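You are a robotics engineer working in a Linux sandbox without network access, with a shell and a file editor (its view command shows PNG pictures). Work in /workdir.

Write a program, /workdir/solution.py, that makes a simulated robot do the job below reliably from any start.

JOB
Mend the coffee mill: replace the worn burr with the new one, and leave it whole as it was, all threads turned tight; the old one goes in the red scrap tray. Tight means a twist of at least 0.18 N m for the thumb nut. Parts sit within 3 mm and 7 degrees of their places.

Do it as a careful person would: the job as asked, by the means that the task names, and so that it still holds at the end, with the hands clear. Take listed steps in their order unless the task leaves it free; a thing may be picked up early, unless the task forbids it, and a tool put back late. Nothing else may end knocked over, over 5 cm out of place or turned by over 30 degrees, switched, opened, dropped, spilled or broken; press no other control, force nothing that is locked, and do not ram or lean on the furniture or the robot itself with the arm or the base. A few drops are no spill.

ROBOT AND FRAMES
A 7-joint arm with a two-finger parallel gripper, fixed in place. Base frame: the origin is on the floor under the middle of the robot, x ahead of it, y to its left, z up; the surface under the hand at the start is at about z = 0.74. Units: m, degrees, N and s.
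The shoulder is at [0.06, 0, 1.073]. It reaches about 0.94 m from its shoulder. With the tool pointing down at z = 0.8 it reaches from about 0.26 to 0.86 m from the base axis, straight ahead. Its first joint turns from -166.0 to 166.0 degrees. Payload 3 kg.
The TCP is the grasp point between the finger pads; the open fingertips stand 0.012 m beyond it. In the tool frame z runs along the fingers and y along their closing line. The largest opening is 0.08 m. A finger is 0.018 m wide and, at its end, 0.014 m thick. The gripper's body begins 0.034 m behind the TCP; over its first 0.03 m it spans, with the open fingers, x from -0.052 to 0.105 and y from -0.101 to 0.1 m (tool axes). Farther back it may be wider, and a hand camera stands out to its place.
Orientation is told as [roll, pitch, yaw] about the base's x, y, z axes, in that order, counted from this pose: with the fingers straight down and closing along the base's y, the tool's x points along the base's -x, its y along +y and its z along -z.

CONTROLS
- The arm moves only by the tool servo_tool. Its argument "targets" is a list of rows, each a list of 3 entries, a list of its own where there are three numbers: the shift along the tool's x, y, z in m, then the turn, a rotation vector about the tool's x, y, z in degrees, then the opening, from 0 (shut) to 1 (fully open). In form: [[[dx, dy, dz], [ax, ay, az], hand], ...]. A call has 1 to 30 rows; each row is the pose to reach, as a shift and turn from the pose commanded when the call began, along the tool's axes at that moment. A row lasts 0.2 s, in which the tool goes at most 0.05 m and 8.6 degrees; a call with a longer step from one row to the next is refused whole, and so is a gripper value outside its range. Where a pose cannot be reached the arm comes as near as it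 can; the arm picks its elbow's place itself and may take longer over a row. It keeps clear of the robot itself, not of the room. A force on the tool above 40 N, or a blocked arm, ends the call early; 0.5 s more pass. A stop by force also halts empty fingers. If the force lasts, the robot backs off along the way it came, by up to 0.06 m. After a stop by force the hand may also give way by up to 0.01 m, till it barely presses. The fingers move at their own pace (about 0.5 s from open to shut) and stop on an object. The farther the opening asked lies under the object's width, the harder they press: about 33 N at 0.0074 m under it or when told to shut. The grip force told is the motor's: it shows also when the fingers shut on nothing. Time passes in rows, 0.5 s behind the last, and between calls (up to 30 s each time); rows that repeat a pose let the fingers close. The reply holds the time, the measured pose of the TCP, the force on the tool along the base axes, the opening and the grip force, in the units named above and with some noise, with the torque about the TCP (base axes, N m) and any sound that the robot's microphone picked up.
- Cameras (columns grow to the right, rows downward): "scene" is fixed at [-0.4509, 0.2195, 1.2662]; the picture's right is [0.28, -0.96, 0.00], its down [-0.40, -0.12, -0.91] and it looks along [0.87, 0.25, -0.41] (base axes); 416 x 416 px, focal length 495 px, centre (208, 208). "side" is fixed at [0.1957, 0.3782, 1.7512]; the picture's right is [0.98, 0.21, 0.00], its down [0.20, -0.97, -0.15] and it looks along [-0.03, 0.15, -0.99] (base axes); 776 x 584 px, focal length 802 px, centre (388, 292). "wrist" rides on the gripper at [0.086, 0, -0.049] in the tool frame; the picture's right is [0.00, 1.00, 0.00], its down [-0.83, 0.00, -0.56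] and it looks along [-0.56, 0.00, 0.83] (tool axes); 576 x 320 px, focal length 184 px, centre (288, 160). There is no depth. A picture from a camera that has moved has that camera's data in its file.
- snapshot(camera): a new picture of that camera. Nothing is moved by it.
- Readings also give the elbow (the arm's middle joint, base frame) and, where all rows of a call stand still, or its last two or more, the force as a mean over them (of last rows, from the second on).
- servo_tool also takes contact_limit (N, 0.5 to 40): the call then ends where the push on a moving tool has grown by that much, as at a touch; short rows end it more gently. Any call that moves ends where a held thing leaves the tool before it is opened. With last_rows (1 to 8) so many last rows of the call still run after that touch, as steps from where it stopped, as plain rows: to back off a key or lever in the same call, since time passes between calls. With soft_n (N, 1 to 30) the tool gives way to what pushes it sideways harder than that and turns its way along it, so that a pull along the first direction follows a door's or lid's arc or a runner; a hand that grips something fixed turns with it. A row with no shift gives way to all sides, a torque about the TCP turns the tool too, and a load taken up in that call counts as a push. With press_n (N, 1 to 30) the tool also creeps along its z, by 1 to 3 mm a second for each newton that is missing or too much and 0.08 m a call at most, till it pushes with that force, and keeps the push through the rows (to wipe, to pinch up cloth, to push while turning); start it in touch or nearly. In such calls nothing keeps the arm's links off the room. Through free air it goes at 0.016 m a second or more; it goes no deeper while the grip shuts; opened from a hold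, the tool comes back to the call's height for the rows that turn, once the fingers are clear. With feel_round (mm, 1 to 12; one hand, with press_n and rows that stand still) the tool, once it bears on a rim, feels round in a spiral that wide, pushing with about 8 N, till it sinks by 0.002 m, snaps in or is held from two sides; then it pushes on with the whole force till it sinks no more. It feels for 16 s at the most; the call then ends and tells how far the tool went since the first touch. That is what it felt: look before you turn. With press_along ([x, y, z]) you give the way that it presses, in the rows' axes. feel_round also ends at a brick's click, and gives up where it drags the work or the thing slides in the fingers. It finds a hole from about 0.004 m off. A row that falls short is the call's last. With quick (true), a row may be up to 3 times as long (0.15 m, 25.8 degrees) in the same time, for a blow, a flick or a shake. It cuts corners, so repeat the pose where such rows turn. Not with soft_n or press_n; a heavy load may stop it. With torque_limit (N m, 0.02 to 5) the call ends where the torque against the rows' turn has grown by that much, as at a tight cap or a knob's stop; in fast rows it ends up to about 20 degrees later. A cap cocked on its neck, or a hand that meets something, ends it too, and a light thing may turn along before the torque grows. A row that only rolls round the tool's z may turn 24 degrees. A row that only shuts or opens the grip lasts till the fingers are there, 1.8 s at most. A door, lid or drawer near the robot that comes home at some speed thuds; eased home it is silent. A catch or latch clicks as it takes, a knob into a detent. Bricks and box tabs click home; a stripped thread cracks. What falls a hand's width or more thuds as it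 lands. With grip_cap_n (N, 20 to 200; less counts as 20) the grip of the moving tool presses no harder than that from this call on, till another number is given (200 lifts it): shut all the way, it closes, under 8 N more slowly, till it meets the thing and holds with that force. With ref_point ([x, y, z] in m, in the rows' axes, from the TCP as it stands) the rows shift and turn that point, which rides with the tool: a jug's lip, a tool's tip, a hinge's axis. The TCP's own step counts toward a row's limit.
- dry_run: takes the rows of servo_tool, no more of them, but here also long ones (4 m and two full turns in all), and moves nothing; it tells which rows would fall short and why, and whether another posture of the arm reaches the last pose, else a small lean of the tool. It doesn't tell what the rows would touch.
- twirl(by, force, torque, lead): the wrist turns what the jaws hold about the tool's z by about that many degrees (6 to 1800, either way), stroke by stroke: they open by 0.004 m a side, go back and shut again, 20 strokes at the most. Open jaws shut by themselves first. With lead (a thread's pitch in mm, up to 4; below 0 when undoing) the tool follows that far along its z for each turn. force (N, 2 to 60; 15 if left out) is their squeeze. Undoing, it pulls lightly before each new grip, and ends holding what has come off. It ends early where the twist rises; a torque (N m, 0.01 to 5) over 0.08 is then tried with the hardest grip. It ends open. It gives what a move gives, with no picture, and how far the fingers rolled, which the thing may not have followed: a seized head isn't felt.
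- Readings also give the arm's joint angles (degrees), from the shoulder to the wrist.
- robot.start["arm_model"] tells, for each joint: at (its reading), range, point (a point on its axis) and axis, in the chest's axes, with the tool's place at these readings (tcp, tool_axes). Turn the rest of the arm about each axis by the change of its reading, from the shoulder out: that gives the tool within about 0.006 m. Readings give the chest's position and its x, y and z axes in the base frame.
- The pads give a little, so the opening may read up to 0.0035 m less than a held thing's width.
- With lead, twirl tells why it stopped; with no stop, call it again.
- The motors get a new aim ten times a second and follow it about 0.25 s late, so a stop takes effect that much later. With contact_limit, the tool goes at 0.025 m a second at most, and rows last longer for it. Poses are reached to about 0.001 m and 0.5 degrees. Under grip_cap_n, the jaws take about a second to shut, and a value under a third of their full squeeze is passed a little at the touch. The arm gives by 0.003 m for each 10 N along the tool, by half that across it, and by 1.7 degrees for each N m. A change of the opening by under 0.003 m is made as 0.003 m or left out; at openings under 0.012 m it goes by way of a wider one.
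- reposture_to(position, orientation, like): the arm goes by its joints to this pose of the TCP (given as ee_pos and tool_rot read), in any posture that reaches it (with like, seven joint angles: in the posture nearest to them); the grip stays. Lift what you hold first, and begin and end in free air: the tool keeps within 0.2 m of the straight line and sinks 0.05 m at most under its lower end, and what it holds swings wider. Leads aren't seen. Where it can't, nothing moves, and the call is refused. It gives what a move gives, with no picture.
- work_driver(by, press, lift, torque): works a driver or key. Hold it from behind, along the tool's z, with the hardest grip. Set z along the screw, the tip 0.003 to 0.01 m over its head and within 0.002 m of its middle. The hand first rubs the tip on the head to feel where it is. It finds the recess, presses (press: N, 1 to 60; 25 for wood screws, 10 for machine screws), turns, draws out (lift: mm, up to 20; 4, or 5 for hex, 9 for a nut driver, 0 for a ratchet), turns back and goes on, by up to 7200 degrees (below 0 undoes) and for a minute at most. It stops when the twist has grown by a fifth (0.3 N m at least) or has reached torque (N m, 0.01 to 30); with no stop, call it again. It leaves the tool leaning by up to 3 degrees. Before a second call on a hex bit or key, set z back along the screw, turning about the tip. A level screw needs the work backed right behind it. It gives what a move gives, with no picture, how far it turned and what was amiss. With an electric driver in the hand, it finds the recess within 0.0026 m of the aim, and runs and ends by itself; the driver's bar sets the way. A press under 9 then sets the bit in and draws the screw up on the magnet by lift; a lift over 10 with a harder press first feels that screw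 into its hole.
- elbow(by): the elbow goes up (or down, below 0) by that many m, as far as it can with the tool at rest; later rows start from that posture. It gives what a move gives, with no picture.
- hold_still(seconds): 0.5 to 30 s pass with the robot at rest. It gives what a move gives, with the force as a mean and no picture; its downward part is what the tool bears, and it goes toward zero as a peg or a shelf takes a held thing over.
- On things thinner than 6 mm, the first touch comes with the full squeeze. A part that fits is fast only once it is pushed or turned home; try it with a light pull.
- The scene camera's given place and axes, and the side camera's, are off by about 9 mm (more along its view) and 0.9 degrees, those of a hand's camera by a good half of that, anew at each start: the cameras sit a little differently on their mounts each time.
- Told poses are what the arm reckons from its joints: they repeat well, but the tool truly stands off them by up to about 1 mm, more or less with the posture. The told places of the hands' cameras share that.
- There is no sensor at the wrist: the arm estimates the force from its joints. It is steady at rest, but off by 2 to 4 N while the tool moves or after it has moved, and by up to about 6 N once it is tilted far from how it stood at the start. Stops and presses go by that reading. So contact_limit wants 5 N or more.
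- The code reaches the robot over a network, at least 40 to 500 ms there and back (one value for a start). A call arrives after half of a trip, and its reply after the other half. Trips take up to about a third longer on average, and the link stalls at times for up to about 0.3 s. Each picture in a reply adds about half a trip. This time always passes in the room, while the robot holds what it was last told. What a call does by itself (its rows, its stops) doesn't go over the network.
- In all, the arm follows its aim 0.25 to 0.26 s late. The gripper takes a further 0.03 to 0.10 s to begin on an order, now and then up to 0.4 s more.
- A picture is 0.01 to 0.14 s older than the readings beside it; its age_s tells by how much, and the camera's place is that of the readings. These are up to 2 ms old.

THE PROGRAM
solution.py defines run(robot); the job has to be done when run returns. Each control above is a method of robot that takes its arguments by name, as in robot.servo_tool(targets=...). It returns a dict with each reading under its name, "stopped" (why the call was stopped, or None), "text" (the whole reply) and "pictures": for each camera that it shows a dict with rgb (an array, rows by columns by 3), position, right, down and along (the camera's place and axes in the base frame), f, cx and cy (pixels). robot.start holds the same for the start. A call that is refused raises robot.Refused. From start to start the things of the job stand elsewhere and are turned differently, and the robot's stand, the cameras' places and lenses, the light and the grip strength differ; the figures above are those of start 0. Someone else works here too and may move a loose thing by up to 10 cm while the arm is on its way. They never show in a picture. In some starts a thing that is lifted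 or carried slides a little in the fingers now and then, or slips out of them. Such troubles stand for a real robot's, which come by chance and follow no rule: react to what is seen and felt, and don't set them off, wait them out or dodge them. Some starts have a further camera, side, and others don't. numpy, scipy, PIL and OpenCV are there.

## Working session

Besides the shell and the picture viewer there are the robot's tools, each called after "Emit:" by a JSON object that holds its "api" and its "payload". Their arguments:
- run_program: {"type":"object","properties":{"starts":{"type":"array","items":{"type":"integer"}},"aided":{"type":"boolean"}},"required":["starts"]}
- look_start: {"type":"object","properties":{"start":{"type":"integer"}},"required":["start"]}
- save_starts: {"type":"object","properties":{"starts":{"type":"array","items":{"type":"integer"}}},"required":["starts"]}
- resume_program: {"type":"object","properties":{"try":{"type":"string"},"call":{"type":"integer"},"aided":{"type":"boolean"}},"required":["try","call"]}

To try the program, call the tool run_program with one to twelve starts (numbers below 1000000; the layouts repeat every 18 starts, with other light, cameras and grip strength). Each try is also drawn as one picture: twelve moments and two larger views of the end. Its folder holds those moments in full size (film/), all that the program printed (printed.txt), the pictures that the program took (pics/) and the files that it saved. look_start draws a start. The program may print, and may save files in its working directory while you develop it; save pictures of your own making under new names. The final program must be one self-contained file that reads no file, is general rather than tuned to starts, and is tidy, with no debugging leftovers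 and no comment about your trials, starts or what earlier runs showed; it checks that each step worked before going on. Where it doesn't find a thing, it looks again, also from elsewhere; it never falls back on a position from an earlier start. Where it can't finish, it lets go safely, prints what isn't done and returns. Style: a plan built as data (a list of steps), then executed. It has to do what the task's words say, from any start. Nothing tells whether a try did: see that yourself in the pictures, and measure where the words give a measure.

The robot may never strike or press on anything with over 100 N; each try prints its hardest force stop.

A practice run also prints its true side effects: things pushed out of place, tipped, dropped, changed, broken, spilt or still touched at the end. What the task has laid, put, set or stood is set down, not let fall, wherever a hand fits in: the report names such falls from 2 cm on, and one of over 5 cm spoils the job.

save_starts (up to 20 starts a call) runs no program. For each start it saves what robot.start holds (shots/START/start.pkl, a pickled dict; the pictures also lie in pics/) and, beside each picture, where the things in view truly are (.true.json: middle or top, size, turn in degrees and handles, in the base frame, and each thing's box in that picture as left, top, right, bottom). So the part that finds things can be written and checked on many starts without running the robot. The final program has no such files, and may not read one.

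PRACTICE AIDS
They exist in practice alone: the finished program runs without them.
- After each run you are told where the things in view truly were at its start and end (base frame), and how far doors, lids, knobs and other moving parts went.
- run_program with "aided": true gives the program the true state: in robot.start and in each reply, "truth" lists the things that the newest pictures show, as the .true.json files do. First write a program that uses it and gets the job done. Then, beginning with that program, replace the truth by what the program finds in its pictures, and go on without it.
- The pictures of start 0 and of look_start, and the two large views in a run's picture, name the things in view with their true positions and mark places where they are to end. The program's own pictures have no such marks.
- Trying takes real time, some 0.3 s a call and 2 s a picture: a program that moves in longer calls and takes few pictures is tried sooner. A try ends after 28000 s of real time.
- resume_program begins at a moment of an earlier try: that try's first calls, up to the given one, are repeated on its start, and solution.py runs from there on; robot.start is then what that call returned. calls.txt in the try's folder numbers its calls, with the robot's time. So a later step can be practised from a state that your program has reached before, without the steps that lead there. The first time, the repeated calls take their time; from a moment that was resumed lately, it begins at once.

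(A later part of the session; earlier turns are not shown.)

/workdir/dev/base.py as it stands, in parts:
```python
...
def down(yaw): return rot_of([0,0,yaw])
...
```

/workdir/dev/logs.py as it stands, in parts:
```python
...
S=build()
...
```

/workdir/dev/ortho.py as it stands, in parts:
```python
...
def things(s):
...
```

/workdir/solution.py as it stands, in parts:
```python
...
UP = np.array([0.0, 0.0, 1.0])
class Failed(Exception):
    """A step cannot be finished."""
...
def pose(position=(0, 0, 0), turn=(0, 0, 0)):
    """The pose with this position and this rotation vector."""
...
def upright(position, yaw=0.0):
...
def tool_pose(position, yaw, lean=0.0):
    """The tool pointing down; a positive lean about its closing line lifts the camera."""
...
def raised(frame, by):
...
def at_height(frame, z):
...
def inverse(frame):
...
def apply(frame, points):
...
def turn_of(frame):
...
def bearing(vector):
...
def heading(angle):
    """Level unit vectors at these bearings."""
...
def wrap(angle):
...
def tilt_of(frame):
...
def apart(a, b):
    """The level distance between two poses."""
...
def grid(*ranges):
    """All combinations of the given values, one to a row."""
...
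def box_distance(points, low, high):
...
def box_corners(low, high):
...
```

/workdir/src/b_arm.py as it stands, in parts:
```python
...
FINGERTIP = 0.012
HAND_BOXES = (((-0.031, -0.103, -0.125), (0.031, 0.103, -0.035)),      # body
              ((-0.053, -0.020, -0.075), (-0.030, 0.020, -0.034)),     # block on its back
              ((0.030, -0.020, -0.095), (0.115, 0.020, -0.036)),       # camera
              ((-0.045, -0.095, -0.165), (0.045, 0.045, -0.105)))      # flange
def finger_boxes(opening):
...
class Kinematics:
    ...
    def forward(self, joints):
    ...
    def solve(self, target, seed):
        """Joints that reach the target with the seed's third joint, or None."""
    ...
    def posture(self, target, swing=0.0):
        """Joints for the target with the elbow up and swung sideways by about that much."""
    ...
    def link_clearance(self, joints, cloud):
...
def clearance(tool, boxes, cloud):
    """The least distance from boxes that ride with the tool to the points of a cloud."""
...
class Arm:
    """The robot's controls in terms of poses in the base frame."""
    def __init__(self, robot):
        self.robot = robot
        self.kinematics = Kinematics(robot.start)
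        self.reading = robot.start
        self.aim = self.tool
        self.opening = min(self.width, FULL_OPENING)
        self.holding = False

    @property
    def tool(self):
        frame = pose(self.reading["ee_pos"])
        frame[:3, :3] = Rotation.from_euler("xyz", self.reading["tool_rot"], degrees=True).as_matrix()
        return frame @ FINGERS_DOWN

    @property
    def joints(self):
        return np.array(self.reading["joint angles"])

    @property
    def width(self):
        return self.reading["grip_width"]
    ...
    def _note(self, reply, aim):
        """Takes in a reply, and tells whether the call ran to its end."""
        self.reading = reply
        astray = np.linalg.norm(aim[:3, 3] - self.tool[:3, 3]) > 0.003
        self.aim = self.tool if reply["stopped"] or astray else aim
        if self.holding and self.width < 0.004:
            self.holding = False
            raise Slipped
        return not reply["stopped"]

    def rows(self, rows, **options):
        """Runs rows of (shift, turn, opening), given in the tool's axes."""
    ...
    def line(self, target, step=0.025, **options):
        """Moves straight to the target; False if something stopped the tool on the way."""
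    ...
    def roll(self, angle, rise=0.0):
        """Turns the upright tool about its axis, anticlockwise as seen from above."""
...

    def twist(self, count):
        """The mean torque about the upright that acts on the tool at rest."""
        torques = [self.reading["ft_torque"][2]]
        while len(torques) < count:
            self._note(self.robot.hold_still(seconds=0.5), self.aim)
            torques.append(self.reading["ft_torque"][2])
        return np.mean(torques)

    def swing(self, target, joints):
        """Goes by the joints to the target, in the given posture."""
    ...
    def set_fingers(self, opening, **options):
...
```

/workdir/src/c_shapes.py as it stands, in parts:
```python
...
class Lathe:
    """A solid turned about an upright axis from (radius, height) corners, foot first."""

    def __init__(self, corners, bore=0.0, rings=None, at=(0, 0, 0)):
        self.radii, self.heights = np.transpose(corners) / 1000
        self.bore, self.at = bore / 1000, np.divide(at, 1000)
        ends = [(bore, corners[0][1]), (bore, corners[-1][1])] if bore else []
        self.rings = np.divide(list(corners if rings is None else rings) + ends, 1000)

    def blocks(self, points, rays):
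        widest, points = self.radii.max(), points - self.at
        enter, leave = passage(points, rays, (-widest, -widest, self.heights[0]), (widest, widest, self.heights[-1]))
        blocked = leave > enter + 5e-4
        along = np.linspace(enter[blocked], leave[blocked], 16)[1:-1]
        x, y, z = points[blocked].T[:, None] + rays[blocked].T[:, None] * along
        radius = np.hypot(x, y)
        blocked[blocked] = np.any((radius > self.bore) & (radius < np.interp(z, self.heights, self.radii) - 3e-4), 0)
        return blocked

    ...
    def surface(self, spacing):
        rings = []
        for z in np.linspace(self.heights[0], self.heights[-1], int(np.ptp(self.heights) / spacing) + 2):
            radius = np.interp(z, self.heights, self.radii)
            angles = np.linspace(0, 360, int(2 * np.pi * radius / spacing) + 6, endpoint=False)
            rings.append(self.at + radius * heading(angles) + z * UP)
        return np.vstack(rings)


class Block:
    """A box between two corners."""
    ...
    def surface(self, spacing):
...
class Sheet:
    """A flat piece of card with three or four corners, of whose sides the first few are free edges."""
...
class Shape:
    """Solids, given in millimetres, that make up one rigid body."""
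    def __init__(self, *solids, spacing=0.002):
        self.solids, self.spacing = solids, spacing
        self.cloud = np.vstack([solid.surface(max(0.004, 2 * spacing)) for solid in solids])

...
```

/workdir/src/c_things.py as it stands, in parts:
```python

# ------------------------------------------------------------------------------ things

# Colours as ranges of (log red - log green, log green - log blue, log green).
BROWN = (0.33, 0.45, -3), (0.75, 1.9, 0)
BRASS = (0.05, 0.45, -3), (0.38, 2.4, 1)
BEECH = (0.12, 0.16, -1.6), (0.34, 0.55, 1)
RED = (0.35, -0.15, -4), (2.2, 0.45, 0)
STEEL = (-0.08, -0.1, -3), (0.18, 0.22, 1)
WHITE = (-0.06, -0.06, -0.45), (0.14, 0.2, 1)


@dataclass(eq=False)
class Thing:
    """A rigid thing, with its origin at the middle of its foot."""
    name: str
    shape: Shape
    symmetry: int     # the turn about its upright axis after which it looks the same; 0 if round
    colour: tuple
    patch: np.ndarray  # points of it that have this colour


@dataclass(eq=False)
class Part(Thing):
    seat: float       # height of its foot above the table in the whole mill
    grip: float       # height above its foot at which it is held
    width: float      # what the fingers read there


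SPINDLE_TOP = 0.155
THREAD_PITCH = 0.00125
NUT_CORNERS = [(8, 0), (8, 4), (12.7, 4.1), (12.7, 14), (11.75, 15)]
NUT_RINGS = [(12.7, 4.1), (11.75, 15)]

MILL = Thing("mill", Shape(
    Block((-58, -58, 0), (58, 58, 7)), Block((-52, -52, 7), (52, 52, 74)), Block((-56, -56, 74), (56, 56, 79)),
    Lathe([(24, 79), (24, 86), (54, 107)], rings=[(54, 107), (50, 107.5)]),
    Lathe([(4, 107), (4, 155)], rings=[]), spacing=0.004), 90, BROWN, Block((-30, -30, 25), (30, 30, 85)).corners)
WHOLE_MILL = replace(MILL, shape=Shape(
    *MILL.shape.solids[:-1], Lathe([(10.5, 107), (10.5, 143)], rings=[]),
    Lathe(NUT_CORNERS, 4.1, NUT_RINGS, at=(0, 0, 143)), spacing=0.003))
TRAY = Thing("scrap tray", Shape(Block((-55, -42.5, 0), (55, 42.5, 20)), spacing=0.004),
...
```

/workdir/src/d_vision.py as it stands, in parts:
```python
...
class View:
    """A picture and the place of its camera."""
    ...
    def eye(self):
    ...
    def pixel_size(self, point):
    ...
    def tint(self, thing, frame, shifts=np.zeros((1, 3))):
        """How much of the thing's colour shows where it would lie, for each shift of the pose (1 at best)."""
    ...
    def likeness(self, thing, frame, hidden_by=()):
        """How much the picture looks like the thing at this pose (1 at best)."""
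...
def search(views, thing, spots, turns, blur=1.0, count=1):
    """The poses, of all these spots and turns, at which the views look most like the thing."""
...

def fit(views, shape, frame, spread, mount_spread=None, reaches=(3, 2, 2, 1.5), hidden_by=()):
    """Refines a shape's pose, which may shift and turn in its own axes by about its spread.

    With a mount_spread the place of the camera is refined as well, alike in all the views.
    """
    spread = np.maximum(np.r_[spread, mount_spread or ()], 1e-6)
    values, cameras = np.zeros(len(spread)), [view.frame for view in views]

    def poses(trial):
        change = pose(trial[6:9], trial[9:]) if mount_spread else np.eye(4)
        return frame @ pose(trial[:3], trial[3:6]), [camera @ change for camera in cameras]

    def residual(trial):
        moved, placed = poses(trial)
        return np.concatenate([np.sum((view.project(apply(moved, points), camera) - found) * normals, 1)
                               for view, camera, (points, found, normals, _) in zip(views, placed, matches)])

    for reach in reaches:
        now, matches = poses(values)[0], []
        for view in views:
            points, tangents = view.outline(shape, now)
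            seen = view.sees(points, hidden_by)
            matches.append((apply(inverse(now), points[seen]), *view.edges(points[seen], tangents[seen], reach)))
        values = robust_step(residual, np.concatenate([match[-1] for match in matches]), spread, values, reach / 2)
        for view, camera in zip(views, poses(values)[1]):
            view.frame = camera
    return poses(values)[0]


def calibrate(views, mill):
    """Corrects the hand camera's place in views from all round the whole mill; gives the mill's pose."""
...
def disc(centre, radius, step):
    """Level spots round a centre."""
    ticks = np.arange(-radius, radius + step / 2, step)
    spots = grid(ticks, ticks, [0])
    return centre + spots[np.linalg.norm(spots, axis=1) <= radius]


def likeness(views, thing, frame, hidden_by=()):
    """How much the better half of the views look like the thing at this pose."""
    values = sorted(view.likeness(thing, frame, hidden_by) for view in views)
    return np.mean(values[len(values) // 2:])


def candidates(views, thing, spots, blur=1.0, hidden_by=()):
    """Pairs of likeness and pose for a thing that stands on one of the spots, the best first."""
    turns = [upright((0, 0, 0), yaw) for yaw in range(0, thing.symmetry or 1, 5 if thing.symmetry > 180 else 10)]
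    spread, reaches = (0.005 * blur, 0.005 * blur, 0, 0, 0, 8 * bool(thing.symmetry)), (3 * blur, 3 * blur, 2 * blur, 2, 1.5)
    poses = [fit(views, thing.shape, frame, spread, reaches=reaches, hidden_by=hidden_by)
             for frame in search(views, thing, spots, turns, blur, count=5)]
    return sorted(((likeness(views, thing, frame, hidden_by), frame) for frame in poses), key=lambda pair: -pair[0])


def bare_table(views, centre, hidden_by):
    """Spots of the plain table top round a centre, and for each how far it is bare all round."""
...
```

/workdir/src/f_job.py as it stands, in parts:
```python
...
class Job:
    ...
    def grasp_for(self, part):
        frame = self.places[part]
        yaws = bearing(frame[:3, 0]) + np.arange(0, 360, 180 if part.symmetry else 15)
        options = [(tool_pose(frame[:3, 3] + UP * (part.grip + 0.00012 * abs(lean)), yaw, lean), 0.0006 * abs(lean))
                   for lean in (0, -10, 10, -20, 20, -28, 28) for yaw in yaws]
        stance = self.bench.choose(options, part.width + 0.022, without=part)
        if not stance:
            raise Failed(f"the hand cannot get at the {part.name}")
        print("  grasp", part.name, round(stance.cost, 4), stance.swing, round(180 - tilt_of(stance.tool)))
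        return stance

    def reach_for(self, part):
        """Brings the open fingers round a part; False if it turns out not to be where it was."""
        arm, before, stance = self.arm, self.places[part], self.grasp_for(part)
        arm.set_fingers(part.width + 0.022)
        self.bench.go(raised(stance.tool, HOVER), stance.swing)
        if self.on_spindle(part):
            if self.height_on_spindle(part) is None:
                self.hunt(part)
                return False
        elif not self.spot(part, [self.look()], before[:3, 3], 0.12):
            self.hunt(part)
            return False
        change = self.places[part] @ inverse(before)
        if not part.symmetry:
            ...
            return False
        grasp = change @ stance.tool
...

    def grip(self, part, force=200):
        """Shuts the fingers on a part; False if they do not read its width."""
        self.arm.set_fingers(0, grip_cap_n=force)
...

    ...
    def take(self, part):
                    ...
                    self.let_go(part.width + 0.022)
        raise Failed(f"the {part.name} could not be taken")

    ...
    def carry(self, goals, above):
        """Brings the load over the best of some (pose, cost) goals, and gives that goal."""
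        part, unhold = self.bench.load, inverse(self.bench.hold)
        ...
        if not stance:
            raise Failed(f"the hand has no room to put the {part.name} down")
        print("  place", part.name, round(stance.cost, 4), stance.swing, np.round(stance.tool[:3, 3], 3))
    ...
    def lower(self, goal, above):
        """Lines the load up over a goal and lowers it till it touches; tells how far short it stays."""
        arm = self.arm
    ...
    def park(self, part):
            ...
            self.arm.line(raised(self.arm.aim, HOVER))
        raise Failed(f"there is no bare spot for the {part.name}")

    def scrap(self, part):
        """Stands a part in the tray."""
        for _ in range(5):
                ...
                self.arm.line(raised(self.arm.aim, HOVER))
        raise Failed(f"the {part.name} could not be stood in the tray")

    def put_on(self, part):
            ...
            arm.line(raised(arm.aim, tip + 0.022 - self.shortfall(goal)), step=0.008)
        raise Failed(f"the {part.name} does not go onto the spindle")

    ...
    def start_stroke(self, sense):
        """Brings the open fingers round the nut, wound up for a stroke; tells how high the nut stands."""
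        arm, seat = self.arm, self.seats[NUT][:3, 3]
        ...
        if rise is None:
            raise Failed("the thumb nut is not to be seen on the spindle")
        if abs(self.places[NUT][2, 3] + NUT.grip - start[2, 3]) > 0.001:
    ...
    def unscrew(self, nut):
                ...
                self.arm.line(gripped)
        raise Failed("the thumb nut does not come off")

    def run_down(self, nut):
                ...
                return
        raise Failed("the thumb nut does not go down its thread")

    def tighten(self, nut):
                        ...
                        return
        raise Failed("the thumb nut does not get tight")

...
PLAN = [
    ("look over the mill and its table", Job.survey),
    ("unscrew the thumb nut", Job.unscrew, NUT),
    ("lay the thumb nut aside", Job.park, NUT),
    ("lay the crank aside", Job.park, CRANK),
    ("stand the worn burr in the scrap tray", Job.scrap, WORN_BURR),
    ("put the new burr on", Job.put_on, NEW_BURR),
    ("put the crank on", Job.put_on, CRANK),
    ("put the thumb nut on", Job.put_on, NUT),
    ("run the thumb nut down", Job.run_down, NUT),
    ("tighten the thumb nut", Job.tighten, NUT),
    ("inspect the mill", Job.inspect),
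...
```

View /workdir/dev/z.png

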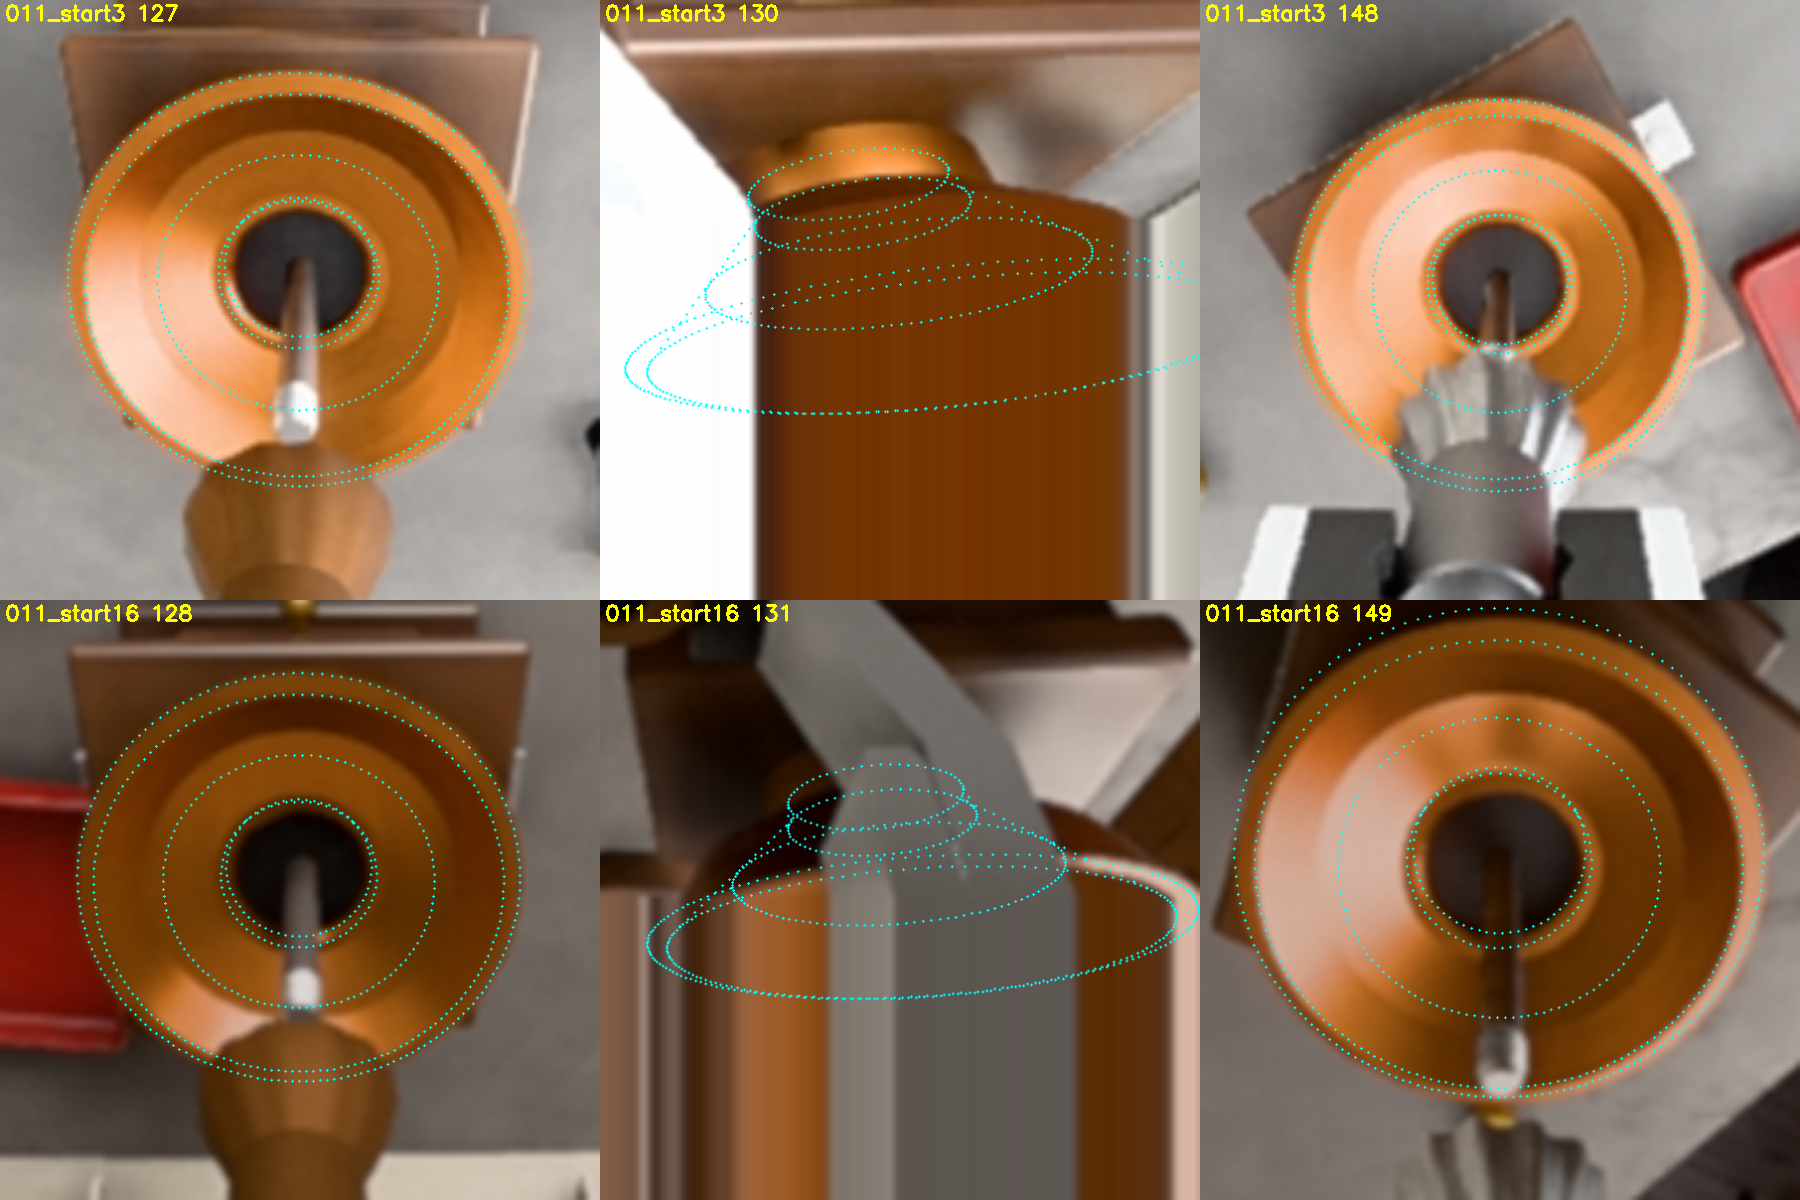

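```bash
cd /workdir && cp -r src /tmp/src_011 && python - <<'EOF'
import re
def sub(path, old, new, count=1):
    s=open(path).read(); assert s.count(old)>=1, (path, old); open(path,'w').write(s.replace(old,new) if count==0 else s.replace(old,new,count))

# ---- shapes
sub('src/c_shapes.py','''    def __init__(self, corners, bore=0.0, rings=None, at=(0, 0, 0)):
        self.radii, self.heights = np.transpose(corners) / 1000
        self.bore, self.at = bore / 1000, np.divide(at, 1000)''','''    def __init__(self, corners, bore=0.0, rings=None, at=(0, 0, 0), hollow=False):
        self.radii, self.heights = np.transpose(corners) / 1000
        self.bore, self.at, self.hollow = bore / 1000, np.divide(at, 1000), hollow''')
sub('src/c_shapes.py','''        blocked[blocked] = np.any((radius > self.bore) & (radius < np.interp(z, self.heights, self.radii) - 3e-4), 0)
''','''        inside = (radius > self.bore) & (radius < np.interp(z, self.heights, self.radii) - 3e-4)
        blocked[blocked] = inside.any(0) & ~(self.hollow & inside.all(0))
''')
sub('src/c_shapes.py','solid.surface(max(0.004, 2 * spacing))','solid.surface(1.5 * spacing)')
sub('src/c_shapes.py','''        rings = []
        for z in np.linspace(self.heights[0], self.heights[-1], int(np.ptp(self.heights) / spacing) + 2):
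            radius = np.interp(z, self.heights, self.radii)
            angles = np.linspace(0, 360, int(2 * np.pi * radius / spacing) + 6, endpoint=False)
            rings.append(self.at + radius * heading(angles) + z * UP)
        return np.vstack(rings)''','''        corners, rings = np.c_[self.radii, self.heights], []
        for a, b in zip(corners, corners[1:]):
            for radius, z in np.linspace(a, b, int(np.linalg.norm(b - a) / spacing) + 2):
                angles = np.linspace(0, 360, int(2 * np.pi * radius / spacing) + 6, endpoint=False)
                rings.append(self.at + radius * heading(angles) + z * UP)
        return np.unique(np.vstack(rings), axis=0)''')

open('src/c_things.py','w').write('''

# ------------------------------------------------------------------------------ things

# Colours as ranges of (log red - log green, log green - log blue, log green).
BROWN = (0.33, 0.45, -3), (0.75, 1.9, 0)
BRASS = (0.05, 0.45, -3), (0.38, 2.4, 1)
BEECH = (0.12, 0.16, -1.6), (0.34, 0.55, 1)
RED = (0.35, -0.15, -4), (2.2, 0.45, 0)
STEEL = (-0.08, -0.1, -3), (0.18, 0.22, 1)
BLACK = (-0.1, -0.15, -4), (0.35, 0.4, -1)
WHITE = (-0.06, -0.06, -0.45), (0.14, 0.2, 1)


@dataclass(eq=False)
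class Thing:
    """A rigid thing, with its origin at the middle of its foot."""
    name: str
    shape: Shape
    symmetry: int      # the turn about its upright axis after which it looks the same; 0 if round
    colour: tuple
    patch: np.ndarray  # points of it that have this colour

    def resting(self, turn):
        """Its pose, turned like this, when it rests on a level top over the origin."""
        frame = pose(turn=turn_of(turn))
        middle = apply(frame, self.shape.solids[0].heights.mean() * UP)
        return pose(-np.r_[middle[:2], apply(frame, self.shape.cloud)[:, 2].min()]) @ frame


@dataclass(eq=False)
class Part(Thing):
    seat: float        # height of its foot above the table in the whole mill
    grip: float        # height above its foot of the TCP that holds it
    waist: tuple       # the heights between which it is a cylinder
    width: float       # what the fingers read on that cylinder
    tumbles: tuple     # turns that leave it lying stably on a level top


SPINDLE_TOP = 0.155
THREAD_LENGTH = 0.007  # how far above its seat the nut leaves the thread
THREAD_PITCH = 0.00125
TRAY_FLOOR = 0.004
NUT_CORNERS = [(8, 0), (8, 4), (12.6, 4.1), (12.6, 14.4), (11.9, 15)]
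NUT_RINGS = [(8, 0), (12.6, 4.1), (11.9, 15)]

MILL = Thing("mill", Shape(
    Block((-58, -58, 0), (58, 58, 7)), Block((-52, -52, 7), (52, 52, 74)), Block((-56, -56, 74), (56, 56, 79)),
    Lathe([(23, 79), (23, 86), (41, 95), (53, 107)], rings=[(54, 107), (50, 107.5)], hollow=True),
    Lathe([(4, 82), (4, 155)], rings=[]), spacing=0.004), 90, BROWN, Block((-30, -30, 25), (30, 30, 85)).corners)
WHOLE_MILL = replace(MILL, shape=Shape(
    *MILL.shape.solids[:-1], Lathe([(10.5, 107), (10.5, 143)], rings=[]),
    Lathe(NUT_CORNERS, 3.9, NUT_RINGS[1:], at=(0, 0, 143)), spacing=0.003))
TRAY = Thing("scrap tray", Shape(Block((-55, -42.5, 0), (55, 42.5, 20)), spacing=0.004),
             180, RED, Block((-42, -30, 6), (42, 30, 16)).corners)
LEAFLET = Thing("leaflet stand", Shape(
    Sheet([(96, 210, 1), (-96, 210, 1), (-96, -210, 1), (96, -210, 1)], 3),
    Sheet([(96, 210, 1), (-56, 210, 265), (-56, -210, 265), (96, -210, 1)], 3),
    *(Sheet([(-90, y, 1), (96, y, 1), (-10, y, 184)], 0) for y in (-130, 130)), spacing=0.008),
    360, WHITE, np.array([(x, y, z) for x, z in ((-70, 0), (60, 0), (20, 132), (-40, 237)) for y in (-180, 0, 180)]) / 1000)

NUT = Part("thumb nut", Shape(Lathe(NUT_CORNERS, 3.9, NUT_RINGS)), 0, BRASS, Block((-7, -7, 5), (7, 7, 11)).corners,
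           seat=0.143, grip=0.0145, waist=(0.004, 0.015), width=0.0248, tumbles=((0, 90, 0), (0, 180, 0)))
HUB = Thing("crank's hub", Shape(Lathe([(10.5, 0), (10.5, 16)], 3.8)), 0, BLACK, Block((-5, -5, 3), (5, 5, 13)).corners)
CRANK = Part("crank", Shape(
    *HUB.shape.solids, Block((9, -6, 0), (76, 6, 3)),
    Lathe([(7.8, 4), (11.2, 16), (11.1, 22), (8, 31)], rings=[(8, 31)], at=(70, 0, 0))),
    360, BEECH, Block((66, -4, 12), (74, 4, 26)).corners,
    seat=0.127, grip=0.0145, waist=(0, 0.016), width=0.0214, tumbles=((90, 0, 0), (-90, 0, 0)))
NEW_BURR = Part("new burr", Shape(
    Lathe([(16.3, 0), (10.4, 19.5), (10.1, 20), (10.1, 44.4), (9.6, 45)], 3.8, [(16.3, 0), (10.1, 20), (9.6, 45)])),
    0, STEEL, Block((-5, -5, 14), (5, 5, 38)).corners,
    seat=0.082, grip=0.043, waist=(0.023, 0.045), width=0.0194, tumbles=((0, 98, 0),))
WORN_BURR = replace(NEW_BURR, name="worn burr", colour=BROWN)
''')

# ---- vision
sub('src/d_vision.py','''def fit(views, shape, frame, spread, mount_spread=None, reaches=(3, 2, 2, 1.5), hidden_by=()):
    """Refines a shape's pose, which may shift and turn in its own axes by about its spread.

    With a mount_spread the place of the camera is refined as well, alike in all the views.
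    """
''','''def fit(views, shape, frame, spread, axes=None, mount_spread=None, reaches=(3, 2, 2, 1.5), hidden_by=()):
    """Refines a shape's pose, which may shift and turn by about its spread, in these axes or the base's.

    With a mount_spread the place of the camera is refined as well, alike in all the views.
    """
    axes = pose(frame[:3, 3]) if axes is None else axes
''')
sub('src/d_vision.py','''        return frame @ pose(trial[:3], trial[3:6]), [camera @ change for camera in cameras]''',
'''        return axes @ pose(trial[:3], trial[3:6]) @ inverse(axes) @ frame, [camera @ change for camera in cameras]''')
sub('src/d_vision.py','''def candidates(views, thing, spots, blur=1.0, hidden_by=()):
    """Pairs of likeness and pose for a thing that stands on one of the spots, the best first."""
    turns = [upright((0, 0, 0), yaw) for yaw in range(0, thing.symmetry or 1, 5 if thing.symmetry > 180 else 10)]
    spread, reaches = (0.005 * blur, 0.005 * blur, 0, 0, 0, 8 * bool(thing.symmetry)), (3 * blur, 3 * blur, 2 * blur, 2, 1.5)
    poses = [fit(views, thing.shape, frame, spread, reaches=reaches, hidden_by=hidden_by)
             for frame in search(views, thing, spots, turns, blur, count=5)]
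    return sorted(((likeness(views, thing, frame, hidden_by), frame) for frame in poses), key=lambda pair: -pair[0])
''','''def best_first(sightings):
    return sorted(sightings, key=lambda sighting: -sighting[0])


def sightings(views, thing, spots, turns, spread, blur, hidden_by):
    """Pairs of likeness and pose for a thing at one of these spots and turns, the best first."""
    reaches = (3 * blur, 3 * blur, 2 * blur, 2, 1.5)
    poses = [fit(views, thing.shape, frame, spread, reaches=reaches, hidden_by=hidden_by)
             for frame in search(views, thing, spots, turns, blur, count=5)]
    return best_first((likeness(views, thing, frame, hidden_by), frame) for frame in poses)


def resting_sightings(views, thing, spots, blur=1.0, hidden_by=(), tumble=None):
    """Sightings of a thing that stands on one of the spots, or lies there with this tumble."""
    rest = np.eye(4) if tumble is None else thing.resting(pose(turn=tumble))
    symmetry = thing.symmetry or 360 * (abs(rest[2, 2]) < 0.99)
    turns = [upright((0, 0, 0), yaw) @ rest for yaw in range(0, symmetry or 1, 5 if thing.symmetry > 180 else 10)]
    return sightings(views, thing, spots, turns, (0.005 * blur, 0.005 * blur, 0, 0, 0, 8), blur, hidden_by)


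def free_sightings(views, part, spots, hidden_by):
    """Sightings of a part that lies any way up, with the middle of its round body at one of the spots."""
    body, spread = HUB if part is CRANK else part, [0.003] * 3 + [10] * 3
    middle = pose(-body.patch.mean(0))
    turns = [upright((0, 0, 0), toward) @ pose(turn=(0, tilt, 0)) @ middle for tilt in range(0, 181, 15)
             for toward in np.arange(0, 360, 15 / max(np.sin(np.radians(tilt)), 0.01))]
    spots = spots[np.sort([view.tint(body, middle, spots) for view in views], 0)[len(views) // 2] > 0.5]
    found = sightings(views, body, spots, turns, spread, 1.5, hidden_by) if len(spots) else []
    if body is part:
        return found
    spins = [pose(turn=(flip, 0, 0)) @ upright((0, 0, 0), spin) @ middle for flip in (0, 180) for spin in range(0, 360, 4)]
    hubs = [frame @ inverse(middle) for _, frame in found[:3]]
    return best_first(sighting for hub in hubs for sighting in sightings(
        views, part, hub[None, :3, 3], [pose(turn=turn_of(hub)) @ spin for spin in spins], spread, 2.5, hidden_by))
''')
sub('src/d_vision.py','''    return centre + spots[np.linalg.norm(spots, axis=1) <= radius]
''','''    return centre + spots[np.linalg.norm(spots, axis=1) <= radius]


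def ball(centre, radius, step):
    spots = grid(*[np.arange(-radius, radius + step / 2, step)] * 3)
    return centre + spots[np.linalg.norm(spots, axis=1) <= radius]
''')

# ---- arm
sub('src/b_arm.py','''        if self.holding and self.width < 0.004:''','''        if self.holding and (self.width < 0.004 or "left the tool" in (reply["stopped"] or "")):''')
sub('src/b_arm.py','''    def twist(self, count):
        """The mean torque about the upright that acts on the tool at rest."""
        torques = [self.reading["ft_torque"][2]]
        while len(torques) < count:
            self._note(self.robot.hold_still(seconds=0.5), self.aim)
            torques.append(self.reading["ft_torque"][2])
        return np.mean(torques)

''','''    def feel_down(self, radius):
        """Presses the load down, and feels round in a spiral till it sinks."""
        self.rows([((0, 0, 0), (0, 0, 0), self.opening)] * 10, press_n=8, feel_round=radius * 1000,
                  press_along=(-UP @ self.aim[:3, :3]).tolist())

''')
sub('src/b_arm.py','''    @property
    def force(self):
        return np.array(self.reading.get("mean force", self.reading["ft_force"]))
''','''    @property
    def twist(self):
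        """The torque about the upright that acts on the tool."""
        return self.reading["ft_torque"][2]
''')
EOF
cat > src/e_bench.py <<'EOF'


# ------------------------------------------------------------------------------ moving

HOVER = 0.06
HAND_CORNERS = np.vstack([box_corners(*box) for box in HAND_BOXES])


@dataclass
class Stance:
    tool: np.ndarray
    swing: float
    cost: float


class Bench:
    """The things on the table as last seen, and the ways of the arm among them."""

    def __init__(self, arm):
        self.arm, self.kinematics = arm, arm.kinematics
        self.height = 0.74
        self.places = {}                  # each thing's pose
        self.lost = {}                    # for things without a known pose, the point where they last were
        self.seats = {}                   # each part's pose in the whole mill
        self.bare = self.room = None      # spots of bare table, and the free radius round each
        self.load = self.hold = None      # the part in the hand, and its pose in the tool's frame

    def lose(self, thing):
        """Notes that a thing is no longer where it was."""
        if thing is self.load:
            self.lost[thing], self.load = self.arm.tool[:3, 3], None
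        elif thing in self.places:
            self.lost[thing] = self.places.pop(thing)[:3, 3]

    def on_spindle(self, part):
        return part in self.places and apart(self.places[part], self.seats[part]) < 0.004

    def in_tray(self, points):
        if TRAY not in self.places:
            return np.zeros(len(points), bool)
        walls = TRAY.shape.solids[0]
        return box_distance(apply(inverse(self.places[TRAY]), points)[:, :2], walls.low[:2], walls.high[:2]) < 0

    def floor(self, centre, radius, step):
        """Spots on the table or in the tray round a centre."""
        spots = disc(np.r_[centre[:2], self.height], radius, step)
        return spots + np.outer(self.in_tray(spots), UP * TRAY_FLOOR)

    def cloud(self):
        return np.vstack([apply(frame, thing.shape.cloud) for thing, frame in self.places.items()] + [-UP])

    def screens(self, without=None):
        """All that may hide something from the camera, as (shape, pose) pairs."""
        places = {**self.places, **({self.load: self.arm.tool @ self.hold} if self.load else {})}
        return [(thing.shape, frame) for thing, frame in places.items() if thing is not without]

    def hand_cost(self, tool, opening, cloud):
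        """What the hand lacks of ample room at this pose and on its way down to it."""
        fingers = finger_boxes(opening)
        body = apply(tool, HAND_CORNERS)[:, 2].min() - self.height
        if body < 0.002 or apply(tool, box_corners(*fingers[0]))[:, 2].min() < self.height + 0.0007:
            return np.inf
        body = min(body, *(clearance(raised(tool, by), HAND_BOXES, cloud) for by in (0, HOVER, 2 * HOVER)))
        tips = min(clearance(raised(tool, by), fingers, cloud) for by in (0, 0.025))
        return max(0, 0.025 - body) + max(0, 0.008 - tips) if body >= 0.002 and tips >= 0.0007 else np.inf

    def choose(self, options, opening):
        """Of (tool pose, cost) options the one that best suits hand and arm, or None."""
        cloud, best = self.cloud(), Stance(None, 0, np.inf)
        for tool, cost in sorted(options, key=lambda option: option[1]):
            if cost >= best.cost:
                break
            cost += self.hand_cost(tool, opening, cloud)
            for swing in (0, -30, 30, -60, 60):
                if cost + 1e-4 * abs(swing) >= best.cost:
                    break
                postures = [self.kinematics.posture(raised(tool, by), swing) for by in (0, 2 * HOVER)]
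                if any(joints is None for joints in postures):
                    break
                room = min(self.kinematics.link_clearance(joints, cloud) for joints in postures)
                strain = max(0, abs(postures[0][6] - self.kinematics.roll_middle) - 100) + max(0, 55 - postures[0][3])
                total = cost + 1e-4 * (abs(swing) + strain) + max(0, 0.035 - room)
                if room > 0.005 and total < best.cost:
                    best = Stance(tool, swing, total)
        return best if best.cost < np.inf else None

    def path_clearance(self, start, end):
        """The least room that arm, hand and load have between two postures."""
        cloud, boxes = self.cloud(), HAND_BOXES + finger_boxes(self.arm.width)
        if self.load:
            load = apply(self.hold, self.load.shape.cloud)
            boxes += ((load.min(0), load.max(0)),)
        least = np.inf
        for joints in np.linspace(start, end, int(np.abs(end - start).max() / 4) + 8):
            tool = self.kinematics.forward(joints)
            least = min(least, clearance(tool, boxes, cloud), self.kinematics.link_clearance(joints, cloud),
                        tool[2, 3] - self.height - 0.04)
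        return least

    def go(self, target, swing=0.0):
        """Takes the tool to the target: up, across at the lowest height that is clear, and down."""
        arm, here, final = self.arm, self.arm.tool, self.kinematics.posture(target, swing)
        if final is None:
            raise Failed("the arm does not reach there")
        if apart(here, target) < 0.015 and np.abs(final - arm.joints).max() < 15:
            arm.line(target)
            return
        most_room, way = 0.003, None
        for top in np.arange(max(here[2, 3], target[2, 3]), self.height + 0.5, 0.03):
            stops = [at_height(here, top), at_height(target, top), target]
            postures = [self.kinematics.solve(stops[0], arm.joints), self.kinematics.posture(stops[1], swing), final]
            room = -np.inf if any(joints is None for joints in postures) else self.path_clearance(*postures[:2])
            if room > most_room:
                most_room, way = room, zip(stops, postures)
            if room > 0.018:
                break
        if not way:
            raise Failed("there is no clear way for the arm")
        for stop, joints in way:
            if np.abs(joints - arm.joints).max() > 1 and not arm.swing(stop, joints):
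                raise Failed("the arm met something on its way")
EOF
git -C /workdir status 2>/dev/null | head -1; rm src/f_job.py
cat > src/f_sight.py <<'EOF'


# ----------------------------------------------------------------------------- finding

SURE = 0.38     # likeness from which a thing counts as seen


class Sight:
    """Finds things with the hand camera, and notes their places on the bench."""

    def __init__(self, robot, bench):
        self.robot, self.bench, self.arm, self.places = robot, bench, bench.arm, bench.places
        self.mount = np.eye(4)      # from the hand camera's told place to its true one

    def look(self):
        picture = self.robot.snapshot(camera="wrist")["pictures"]["wrist"]
        return View(picture, self.mount, self.arm.tool, self.arm.width)

    def look_from(self, spot, height, turn, back=0.0):
        """A view of the spot from about that height, with the hand turned from its middle and drawn back."""
        outward = bearing(spot - self.arm.kinematics.shoulder)
        yaw = outward - self.arm.kinematics.roll_middle + turn
        place = np.r_[spot[:2], self.bench.height + height] - back * heading(yaw)
        stance = self.bench.choose([(tool_pose(place + shift * heading(outward) + lift * UP, yaw), abs(shift) + lift)
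                                    for shift, lift in 0.03 * grid(range(-12, 13), range(7))], self.arm.width)
        if not stance:
            raise Failed("the arm finds no place to look from")
        self.bench.go(stance.tool, stance.swing)
        return self.look()

    def spot(self, thing, views, centre, radius):
        """Seeks a thing that stands on the table near a centre; notes its place if it is there."""
        centre = np.r_[centre[:2], self.bench.height]
        blur = {TRAY: 2, LEAFLET: 4, WHOLE_MILL: 1.5}.get(thing, 1)
        step = 1.6 * blur * min(view.pixel_size(centre) for view in views)
        spots = (self.bench.floor if isinstance(thing, Part) else disc)(centre, radius, step)
        found = resting_sightings(views, thing, spots, blur, self.bench.screens(thing))
        if not found or found[0][0] < SURE:
            return False
        self.places[thing] = found[0][1]
        return True

    def lying(self, part, views, centre, radius):
        """Sightings of a part that stands or lies on the table near a centre."""
        spots = self.bench.floor(centre, radius, 1.6 * min(view.pixel_size(centre) for view in views))
        return best_first(sighting for tumble in (None, *part.tumbles)
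                          for sighting in resting_sightings(views, part, spots, 1, self.bench.screens(part), tumble))

    def examine(self, part, centre, radius):
        """Looks closely from three sides for a part that lies any way up; notes its place if it is there."""
        bench = self.bench
        views = [self.look_from(centre, centre[2] - bench.height + 0.1, turn) for turn in (-110, 0, 110)]
        found = self.lying(part, views, centre, radius + 0.03)
        if not found or found[0][0] < SURE + 0.15:
            spots = ball(centre, radius, 0.0025)
            free = free_sightings(views, part, spots[spots[:, 2] > bench.height + 0.005], bench.screens(part))
            found = best_first(found + [(score - 0.06, frame) for score, frame in free])
        if not found or found[0][0] < SURE:
            return False
        frame = self.places[part] = found[0][1]
        if tilt_of(frame) < 8:
            self.places[part] = upright(frame[:3, 3], bearing(frame[:3, 0]))
        return True

    def hunt(self, thing):
        """Looks for a thing where it last was, in the hopper, and from one place after another round the mill."""
        bench, mill = self.bench, self.places[MILL][:3, 3]
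        bench.lose(thing)
        last = np.r_[bench.lost.get(thing, mill)[:2], bench.height]
        vantages = [(last, turn) for turn in (0, -110, 110)]
        vantages.insert(0 if np.linalg.norm(last - mill) < 0.07 else 3, None)
        vantages += [(mill + distance * heading(angle), 0) for distance in (0.18, 0.36)
                     for angle in np.arange(0, 360, 10.8 / distance)]
        examined = [-UP]
        for vantage in vantages:
            if not isinstance(thing, Part):
                if vantage and self.spot(thing, [self.look_from(vantage[0], 0.24, vantage[1])], vantage[0], 0.2):
                    return
            elif not vantage:
                if self.examine(thing, mill + 0.115 * UP, 0.055):
                    return
            else:
                view = self.look_from(vantage[0], 0.22, vantage[1])
                for score, frame in self.lying(thing, [view], vantage[0], 0.2)[:2]:
                    middle = apply(frame, UP * np.mean(thing.waist))
                    if score > SURE - 0.08 and np.linalg.norm(np.array(examined) - middle, axis=1).min() > 0.02:
                        examined.append(middle)
                        if self.examine(thing, middle, 0.025):
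                            return
        raise Failed(f"the {thing.name} is nowhere to be seen")

    def see_hold(self):
        """Sees whether the held part has slid in the fingers; gives the view."""
        view, part, tool = self.look(), self.bench.load, self.arm.tool
        expected = tool @ self.bench.hold
        axes = tool @ pose(turn=(0, 30, 0))      # its z runs across the line of sight, where a slide shows
        slides = np.outer(np.arange(-0.012, 0.0121, 0.0007), axes[:3, 2])
        turns = [pose(turn=tool[:3, 1] * angle) @ pose(-tool[:3, 3]) @ expected for angle in range(-30, 31, 3)]
        frames = [fit([view], part.shape, frame, (0.0002, 0.0002, 0.002, 0.3, 4, 0.3), axes)
                  for frame in [expected] + search([view], part, tool[:3, 3] + slides, turns, 1.5)]
        scores = [view.likeness(part, frame) - handicap for frame, handicap in zip([expected] + frames, (0, 0.06, 0.15))]
        self.bench.hold = inverse(tool) @ ([expected] + frames)[np.argmax(scores)]
        return view

    def see_on_spindle(self, part):
        """Sees how far above its seat a part stands on the spindle; None if it is not there."""
        view, seat, screens = self.look(), self.bench.seats[part], self.bench.screens(part)
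        spots = seat[:3, 3] + np.outer(np.arange(-0.003, SPINDLE_TOP - part.seat + 0.003, 0.0005), UP)
        turns = [upright((0, 0, 0), yaw) for yaw in range(0, part.symmetry or 1, 3)]
        spread = (0.0003, 0.0003, 0.002, *[3 * bool(part.symmetry)] * 3)
        for frame in search([view], part, spots, turns):
            frame = fit([view], part.shape, frame, spread, hidden_by=screens)
            if view.likeness(part, frame, screens) > 0.25:
                self.places[part] = upright((*seat[:2, 3], frame[2, 3]), bearing(frame[:3, 0]))
                return frame[2, 3] - seat[2, 3]
        return None

    def find_mill(self):
        """Finds the mill roughly, and gives the view from above that shows it."""
        reach = disc(np.r_[self.arm.kinematics.shoulder[:2], self.bench.height], 0.92, 0.006)
        guesses = []
        for camera in ("side", "scene", "wrist"):
            if camera in self.robot.start["pictures"] and not any(score > 0.5 for score, _ in guesses):
                guesses += resting_sightings([View(self.robot.start["pictures"][camera])], WHOLE_MILL, reach, 2)
        spots = [frame[:3, 3] for _, frame in best_first(guesses)[:3]]
        for spot in spots + [0.6 * heading(angle) for angle in (0, 35, -35, 70, -70, 105, -105)]:
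            for turn in (-45, 60):
                view = self.look_from(spot, 0.37, turn, back=0.06)
                if self.spot(WHOLE_MILL, [view], spot, 0.25):
                    return view
        raise Failed("the mill is nowhere to be seen")

    def feel_table_height(self, mill):
        """Touches the top of the nut with shut fingers."""
        self.arm.set_fingers(0)
        stack = NUT.seat + NUT.waist[1] + FINGERTIP
        above = pose(mill[:3, 3] + UP * (stack + 0.012)) @ pose(turn=turn_of(self.arm.aim))
        self.arm.line(above)
        if self.arm.line(raised(above, -0.03), step=0.002, contact_limit=6):
            raise Failed("the fingers did not meet the top of the mill")
        self.bench.height = self.arm.tool[2, 3] - stack - 0.0003
        self.arm.line(above)

    def survey(self):
        """Measures the mill and the hand camera's place, then finds the other things and the bare table."""
        bench, views = self.bench, [self.find_mill()]
        mill = self.places[WHOLE_MILL]
        for height, turn in ((0.25, -120), (0.25, 0), (0.25, 120), (0.2, 90), (0.2, 0), (0.2, -90)):
            views.append(self.look_from(mill[:3, 3], height, turn))
        mill = calibrate(views[1:], mill)
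        self.feel_table_height(mill)
        mill = calibrate(views[1:], at_height(mill, bench.height))
        if likeness(views[1:], WHOLE_MILL, mill) < 0.5:
            raise Failed("the mill does not look as it should")
        self.mount = inverse(views[-1].told) @ views[-1].frame
        views[0].frame = views[0].told @ self.mount
        del self.places[WHOLE_MILL]
        self.places[MILL] = mill
        seats = bench.seats = {part: raised(mill, part.seat) for part in (NUT, CRANK, WORN_BURR, NEW_BURR)}
        cranks = resting_sightings(views[1:], CRANK, seats[CRANK][None, :3, 3], 1.5, [(NUT.shape, seats[NUT])])
        if not cranks or cranks[0][0] < SURE:
            raise Failed("the crank is not to be seen on the mill")
        seats[CRANK] = upright(seats[CRANK][:3, 3], bearing(cranks[0][1][:3, 0]))
        self.places.update({part: seats[part] for part in (NUT, CRANK, WORN_BURR)})
        bench.bare, bench.room = bare_table(views, mill[:3, 3], bench.screens())
        self.spot(LEAFLET, views[:4], mill[:3, 3], 0.45)
        for thing in (TRAY, NEW_BURR):
            if not self.spot(thing, views[:4], mill[:3, 3], 0.33):
                self.hunt(thing)
EOF
cat > src/g_job.py <<'EOF'


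# ----------------------------------------------------------------------------- the job

PLAY = 0.022            # how much wider than a part the fingers open
STROKE = 200            # roll of the wrist in one stroke on the nut
TIGHT = 0.26            # N m to be read on the nut, which leaves a margin over the 0.18 asked for
LEANS = np.arange(-27, 64, 3)


def standing_grasps(part, frame):
    """(Tool pose, cost) options for a part that stands upright."""
    yaws = bearing(frame[:3, 0]) + np.arange(0, 360, 180 if part.symmetry else 15)
    return [(tool_pose(frame[:3, 3] + UP * (part.grip + 0.00012 * abs(lean)), yaw, lean), 0.0006 * abs(lean))
            for lean in (0, -10, 10, -20, 20, -28, 28) for yaw in yaws]


def righting_grasps(part, frame):
    """Options for a tumbled part; the nearer to upright the hand can then set it down, the cheaper."""
    axis, options = frame[:3, 2], []
    waist = apply(frame, np.outer(np.arange(*part.waist, 0.001), UP))
    for yaw in bearing(axis) + np.arange(0, 360, 15):
        askew = abs(axis @ heading(yaw + 90))
        if askew > 0.3:
            continue
        slant = np.degrees(np.arctan2(axis @ heading(yaw), axis[2]))
        for lean in LEANS:
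            tilt_left = np.abs(wrap(slant - lean + LEANS[LEANS < 50])).min()
            for x, z in grid((-0.009, -0.006, -0.003, 0, 0.003, 0.006, 0.009), (-0.009, -0.006, -0.003, 0)):
                tool = tool_pose(waist.mean(0), yaw, lean) @ pose((x, 0, z))
                local = apply(inverse(tool), waist)
                between_pads = np.sum((np.abs(local[:, 0]) < 0.009) & (np.abs(local[:, 2]) < FINGERTIP))
                if between_pads >= 6:
                    options.append((tool, 0.002 * tilt_left + 0.003 * max(0, 10 - between_pads) + 0.06 * askew
                                    + 0.0001 * abs(lean) + 0.3 * np.hypot(x, z)))
    return options


class Job:
    """The steps of the plan.  Each may be begun again after a part has slipped."""

    def __init__(self, robot):
        self.arm = Arm(robot)
        self.bench = Bench(self.arm)
        self.sight = Sight(robot, self.bench)
        self.places = self.bench.places

    def survey(self):
        self.sight.survey()

    # Taking

    def reach_for(self, part):
        """Brings the open fingers round a part; False if it turns out not to be where it was."""
        arm, before = self.arm, self.places[part]
        stands = tilt_of(before) < 1
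        stance = self.bench.choose((standing_grasps if stands else righting_grasps)(part, before), part.width + PLAY)
        if not stance:
            raise Failed(f"the hand cannot get at the {part.name}")
        arm.set_fingers(part.width + PLAY)
        self.bench.go(raised(stance.tool, HOVER), stance.swing)
        if self.bench.on_spindle(part):
            if self.sight.see_on_spindle(part) is None:
                self.bench.lose(part)
        elif stands and not self.sight.spot(part, [self.sight.look()], before[:3, 3], 0.12):
            self.bench.lose(part)
        if part not in self.places:
            return False
        now = self.places[part]
        change = now @ inverse(before) if part.symmetry else pose((now - before)[:3, 3])
        if apart(now, before) > 0.008 or abs(turn_of(change)[2]) > 10:
            return False
        grasp = change @ stance.tool
        arm.line(raised(grasp, HOVER - 0.015))
        if not arm.line(grasp, step=0.005, contact_limit=7) and arm.tool[2, 3] > grasp[2, 3] + 0.002:
            arm.line(raised(grasp, HOVER))
            self.bench.lose(part)
            return False
        return True

    def grip(self, part, force=200):
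        """Shuts the fingers on a part; False if they do not read its width."""
        self.arm.set_fingers(0, grip_cap_n=force)
        return abs(self.arm.width - part.width) < 0.003

    def take_up(self, part):
        """Notes the gripped part as the load, squared up between the pads, and lifts it clear."""
        arm, bench = self.arm, self.bench
        clear = bench.height + SPINDLE_TOP + 0.022 - self.places[part][2, 3] if bench.on_spindle(part) else 0.04
        hold = inverse(arm.tool) @ self.places.pop(part)
        waist = apply(hold, UP * np.mean(part.waist))
        square = np.degrees(np.cross(hold[:3, 2], hold[:3, 2] * (1, 0, 1)))
        bench.load, bench.hold, arm.holding = part, pose(waist * (1, 0, 1), square) @ pose(-waist) @ hold, True
        if not arm.line(raised(arm.aim, clear), step=0.008):
            raise Failed(f"the {part.name} sticks fast")

    def take(self, part):
        """Gets a part into the hand the right way up, standing it on the table first if it has tumbled."""
        for _ in range(12):
            if self.bench.load is part:
                return
            if part not in self.places:
                self.sight.hunt(part)
            elif part is NUT and self.bench.on_spindle(part):
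                self.unscrew()
            elif self.reach_for(part):
                tumbled = tilt_of(self.places[part]) >= 1
                if not self.grip(part):
                    self.let_go(part)
                    self.bench.lose(part)
                    continue
                self.take_up(part)
                if tumbled:
                    self.set_down(part)
        raise Failed(f"the {part.name} could not be taken")

    # Laying down

    def let_go(self, part):
        self.arm.set_fingers(part.width + PLAY)
        self.bench.load = None
        self.arm.line(raised(self.arm.aim, HOVER))

    def leave(self, part, place):
        self.places[part] = place
        self.let_go(part)

    def carry(self, goals, above):
        """Brings the load over the best of some (pose, cost) goals, and gives that goal."""
        part, hold = self.bench.load, self.bench.hold
        stance = self.bench.choose([(goal @ inverse(hold), cost) for goal, cost in goals], part.width + PLAY)
        if not stance:
            raise Failed(f"the hand has no room to put the {part.name} down")
        self.bench.go(raised(stance.tool, above), stance.swing)
        return stance.tool @ hold

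    def lower(self, goal, above):
        """Lines the load up over a goal and lowers it till it touches; tells how far short it stays."""
        self.arm.line(raised(goal, above) @ inverse(self.bench.hold), step=0.01)
        self.arm.line(raised(goal, -0.006) @ inverse(self.bench.hold), step=0.003, contact_limit=6)
        return self.shortfall(goal)

    def shortfall(self, goal):
        return (self.arm.tool @ self.bench.hold)[2, 3] - goal[2, 3]

    def rests(self, part):
        """(Pose, cost) of the most upright ways in which the hand can bring its load down on a level top."""
        bench, rests = self.bench, []
        leaned = sorted((part.resting(tool_pose((0, 0, 0), 0, lean) @ bench.hold) for lean in LEANS), key=tilt_of)
        for rest in [np.eye(4)] + leaned:
            if bench.hand_cost(raised(rest, bench.height) @ inverse(bench.hold), part.width, -UP[None]) < np.inf:
                rests.append((rest, 0.002 * tilt_of(rest) + 0.03 * (tilt_of(rest) > 0)))
        return rests[:8]

    def parking_goals(self, part):
        """(Pose, cost) goals on bare table, well away from the other things."""
        bench, goals = self.bench, []
        spots, room = bench.bare[bench.room > 0.03], bench.room[bench.room > 0.03]
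        gap = np.min([np.linalg.norm((spots - frame[:3, 3])[:, :2], axis=1) for frame in self.places.values()], 0)
        from_mill = np.linalg.norm(spots - self.places[MILL][:3, 3], axis=1)
        reach = np.linalg.norm((spots - self.arm.kinematics.shoulder)[:, :2], axis=1)
        costs = (0.3 * np.maximum(0, 0.08 - room) + 0.3 * np.maximum(0, 0.13 - gap)
                 + 0.1 * np.abs(from_mill - 0.18) + np.maximum(0, reach - 0.73))
        costs[gap < 0.06] = np.inf
        cloud, rests = bench.cloud(), self.rests(part)
        for _ in range(16):
            best = costs.argmin()
            for yaw in range(0, 360, 15):
                turned = upright(spots[best], yaw)
                for rest, cost in rests:
                    points = apply(rest, part.shape.cloud)
                    far_end = apply(turned, apply(rest, part.patch.mean(0)) * (1, 1, 0))
                    if (np.linalg.norm(spots - far_end, axis=1).min() < 0.004
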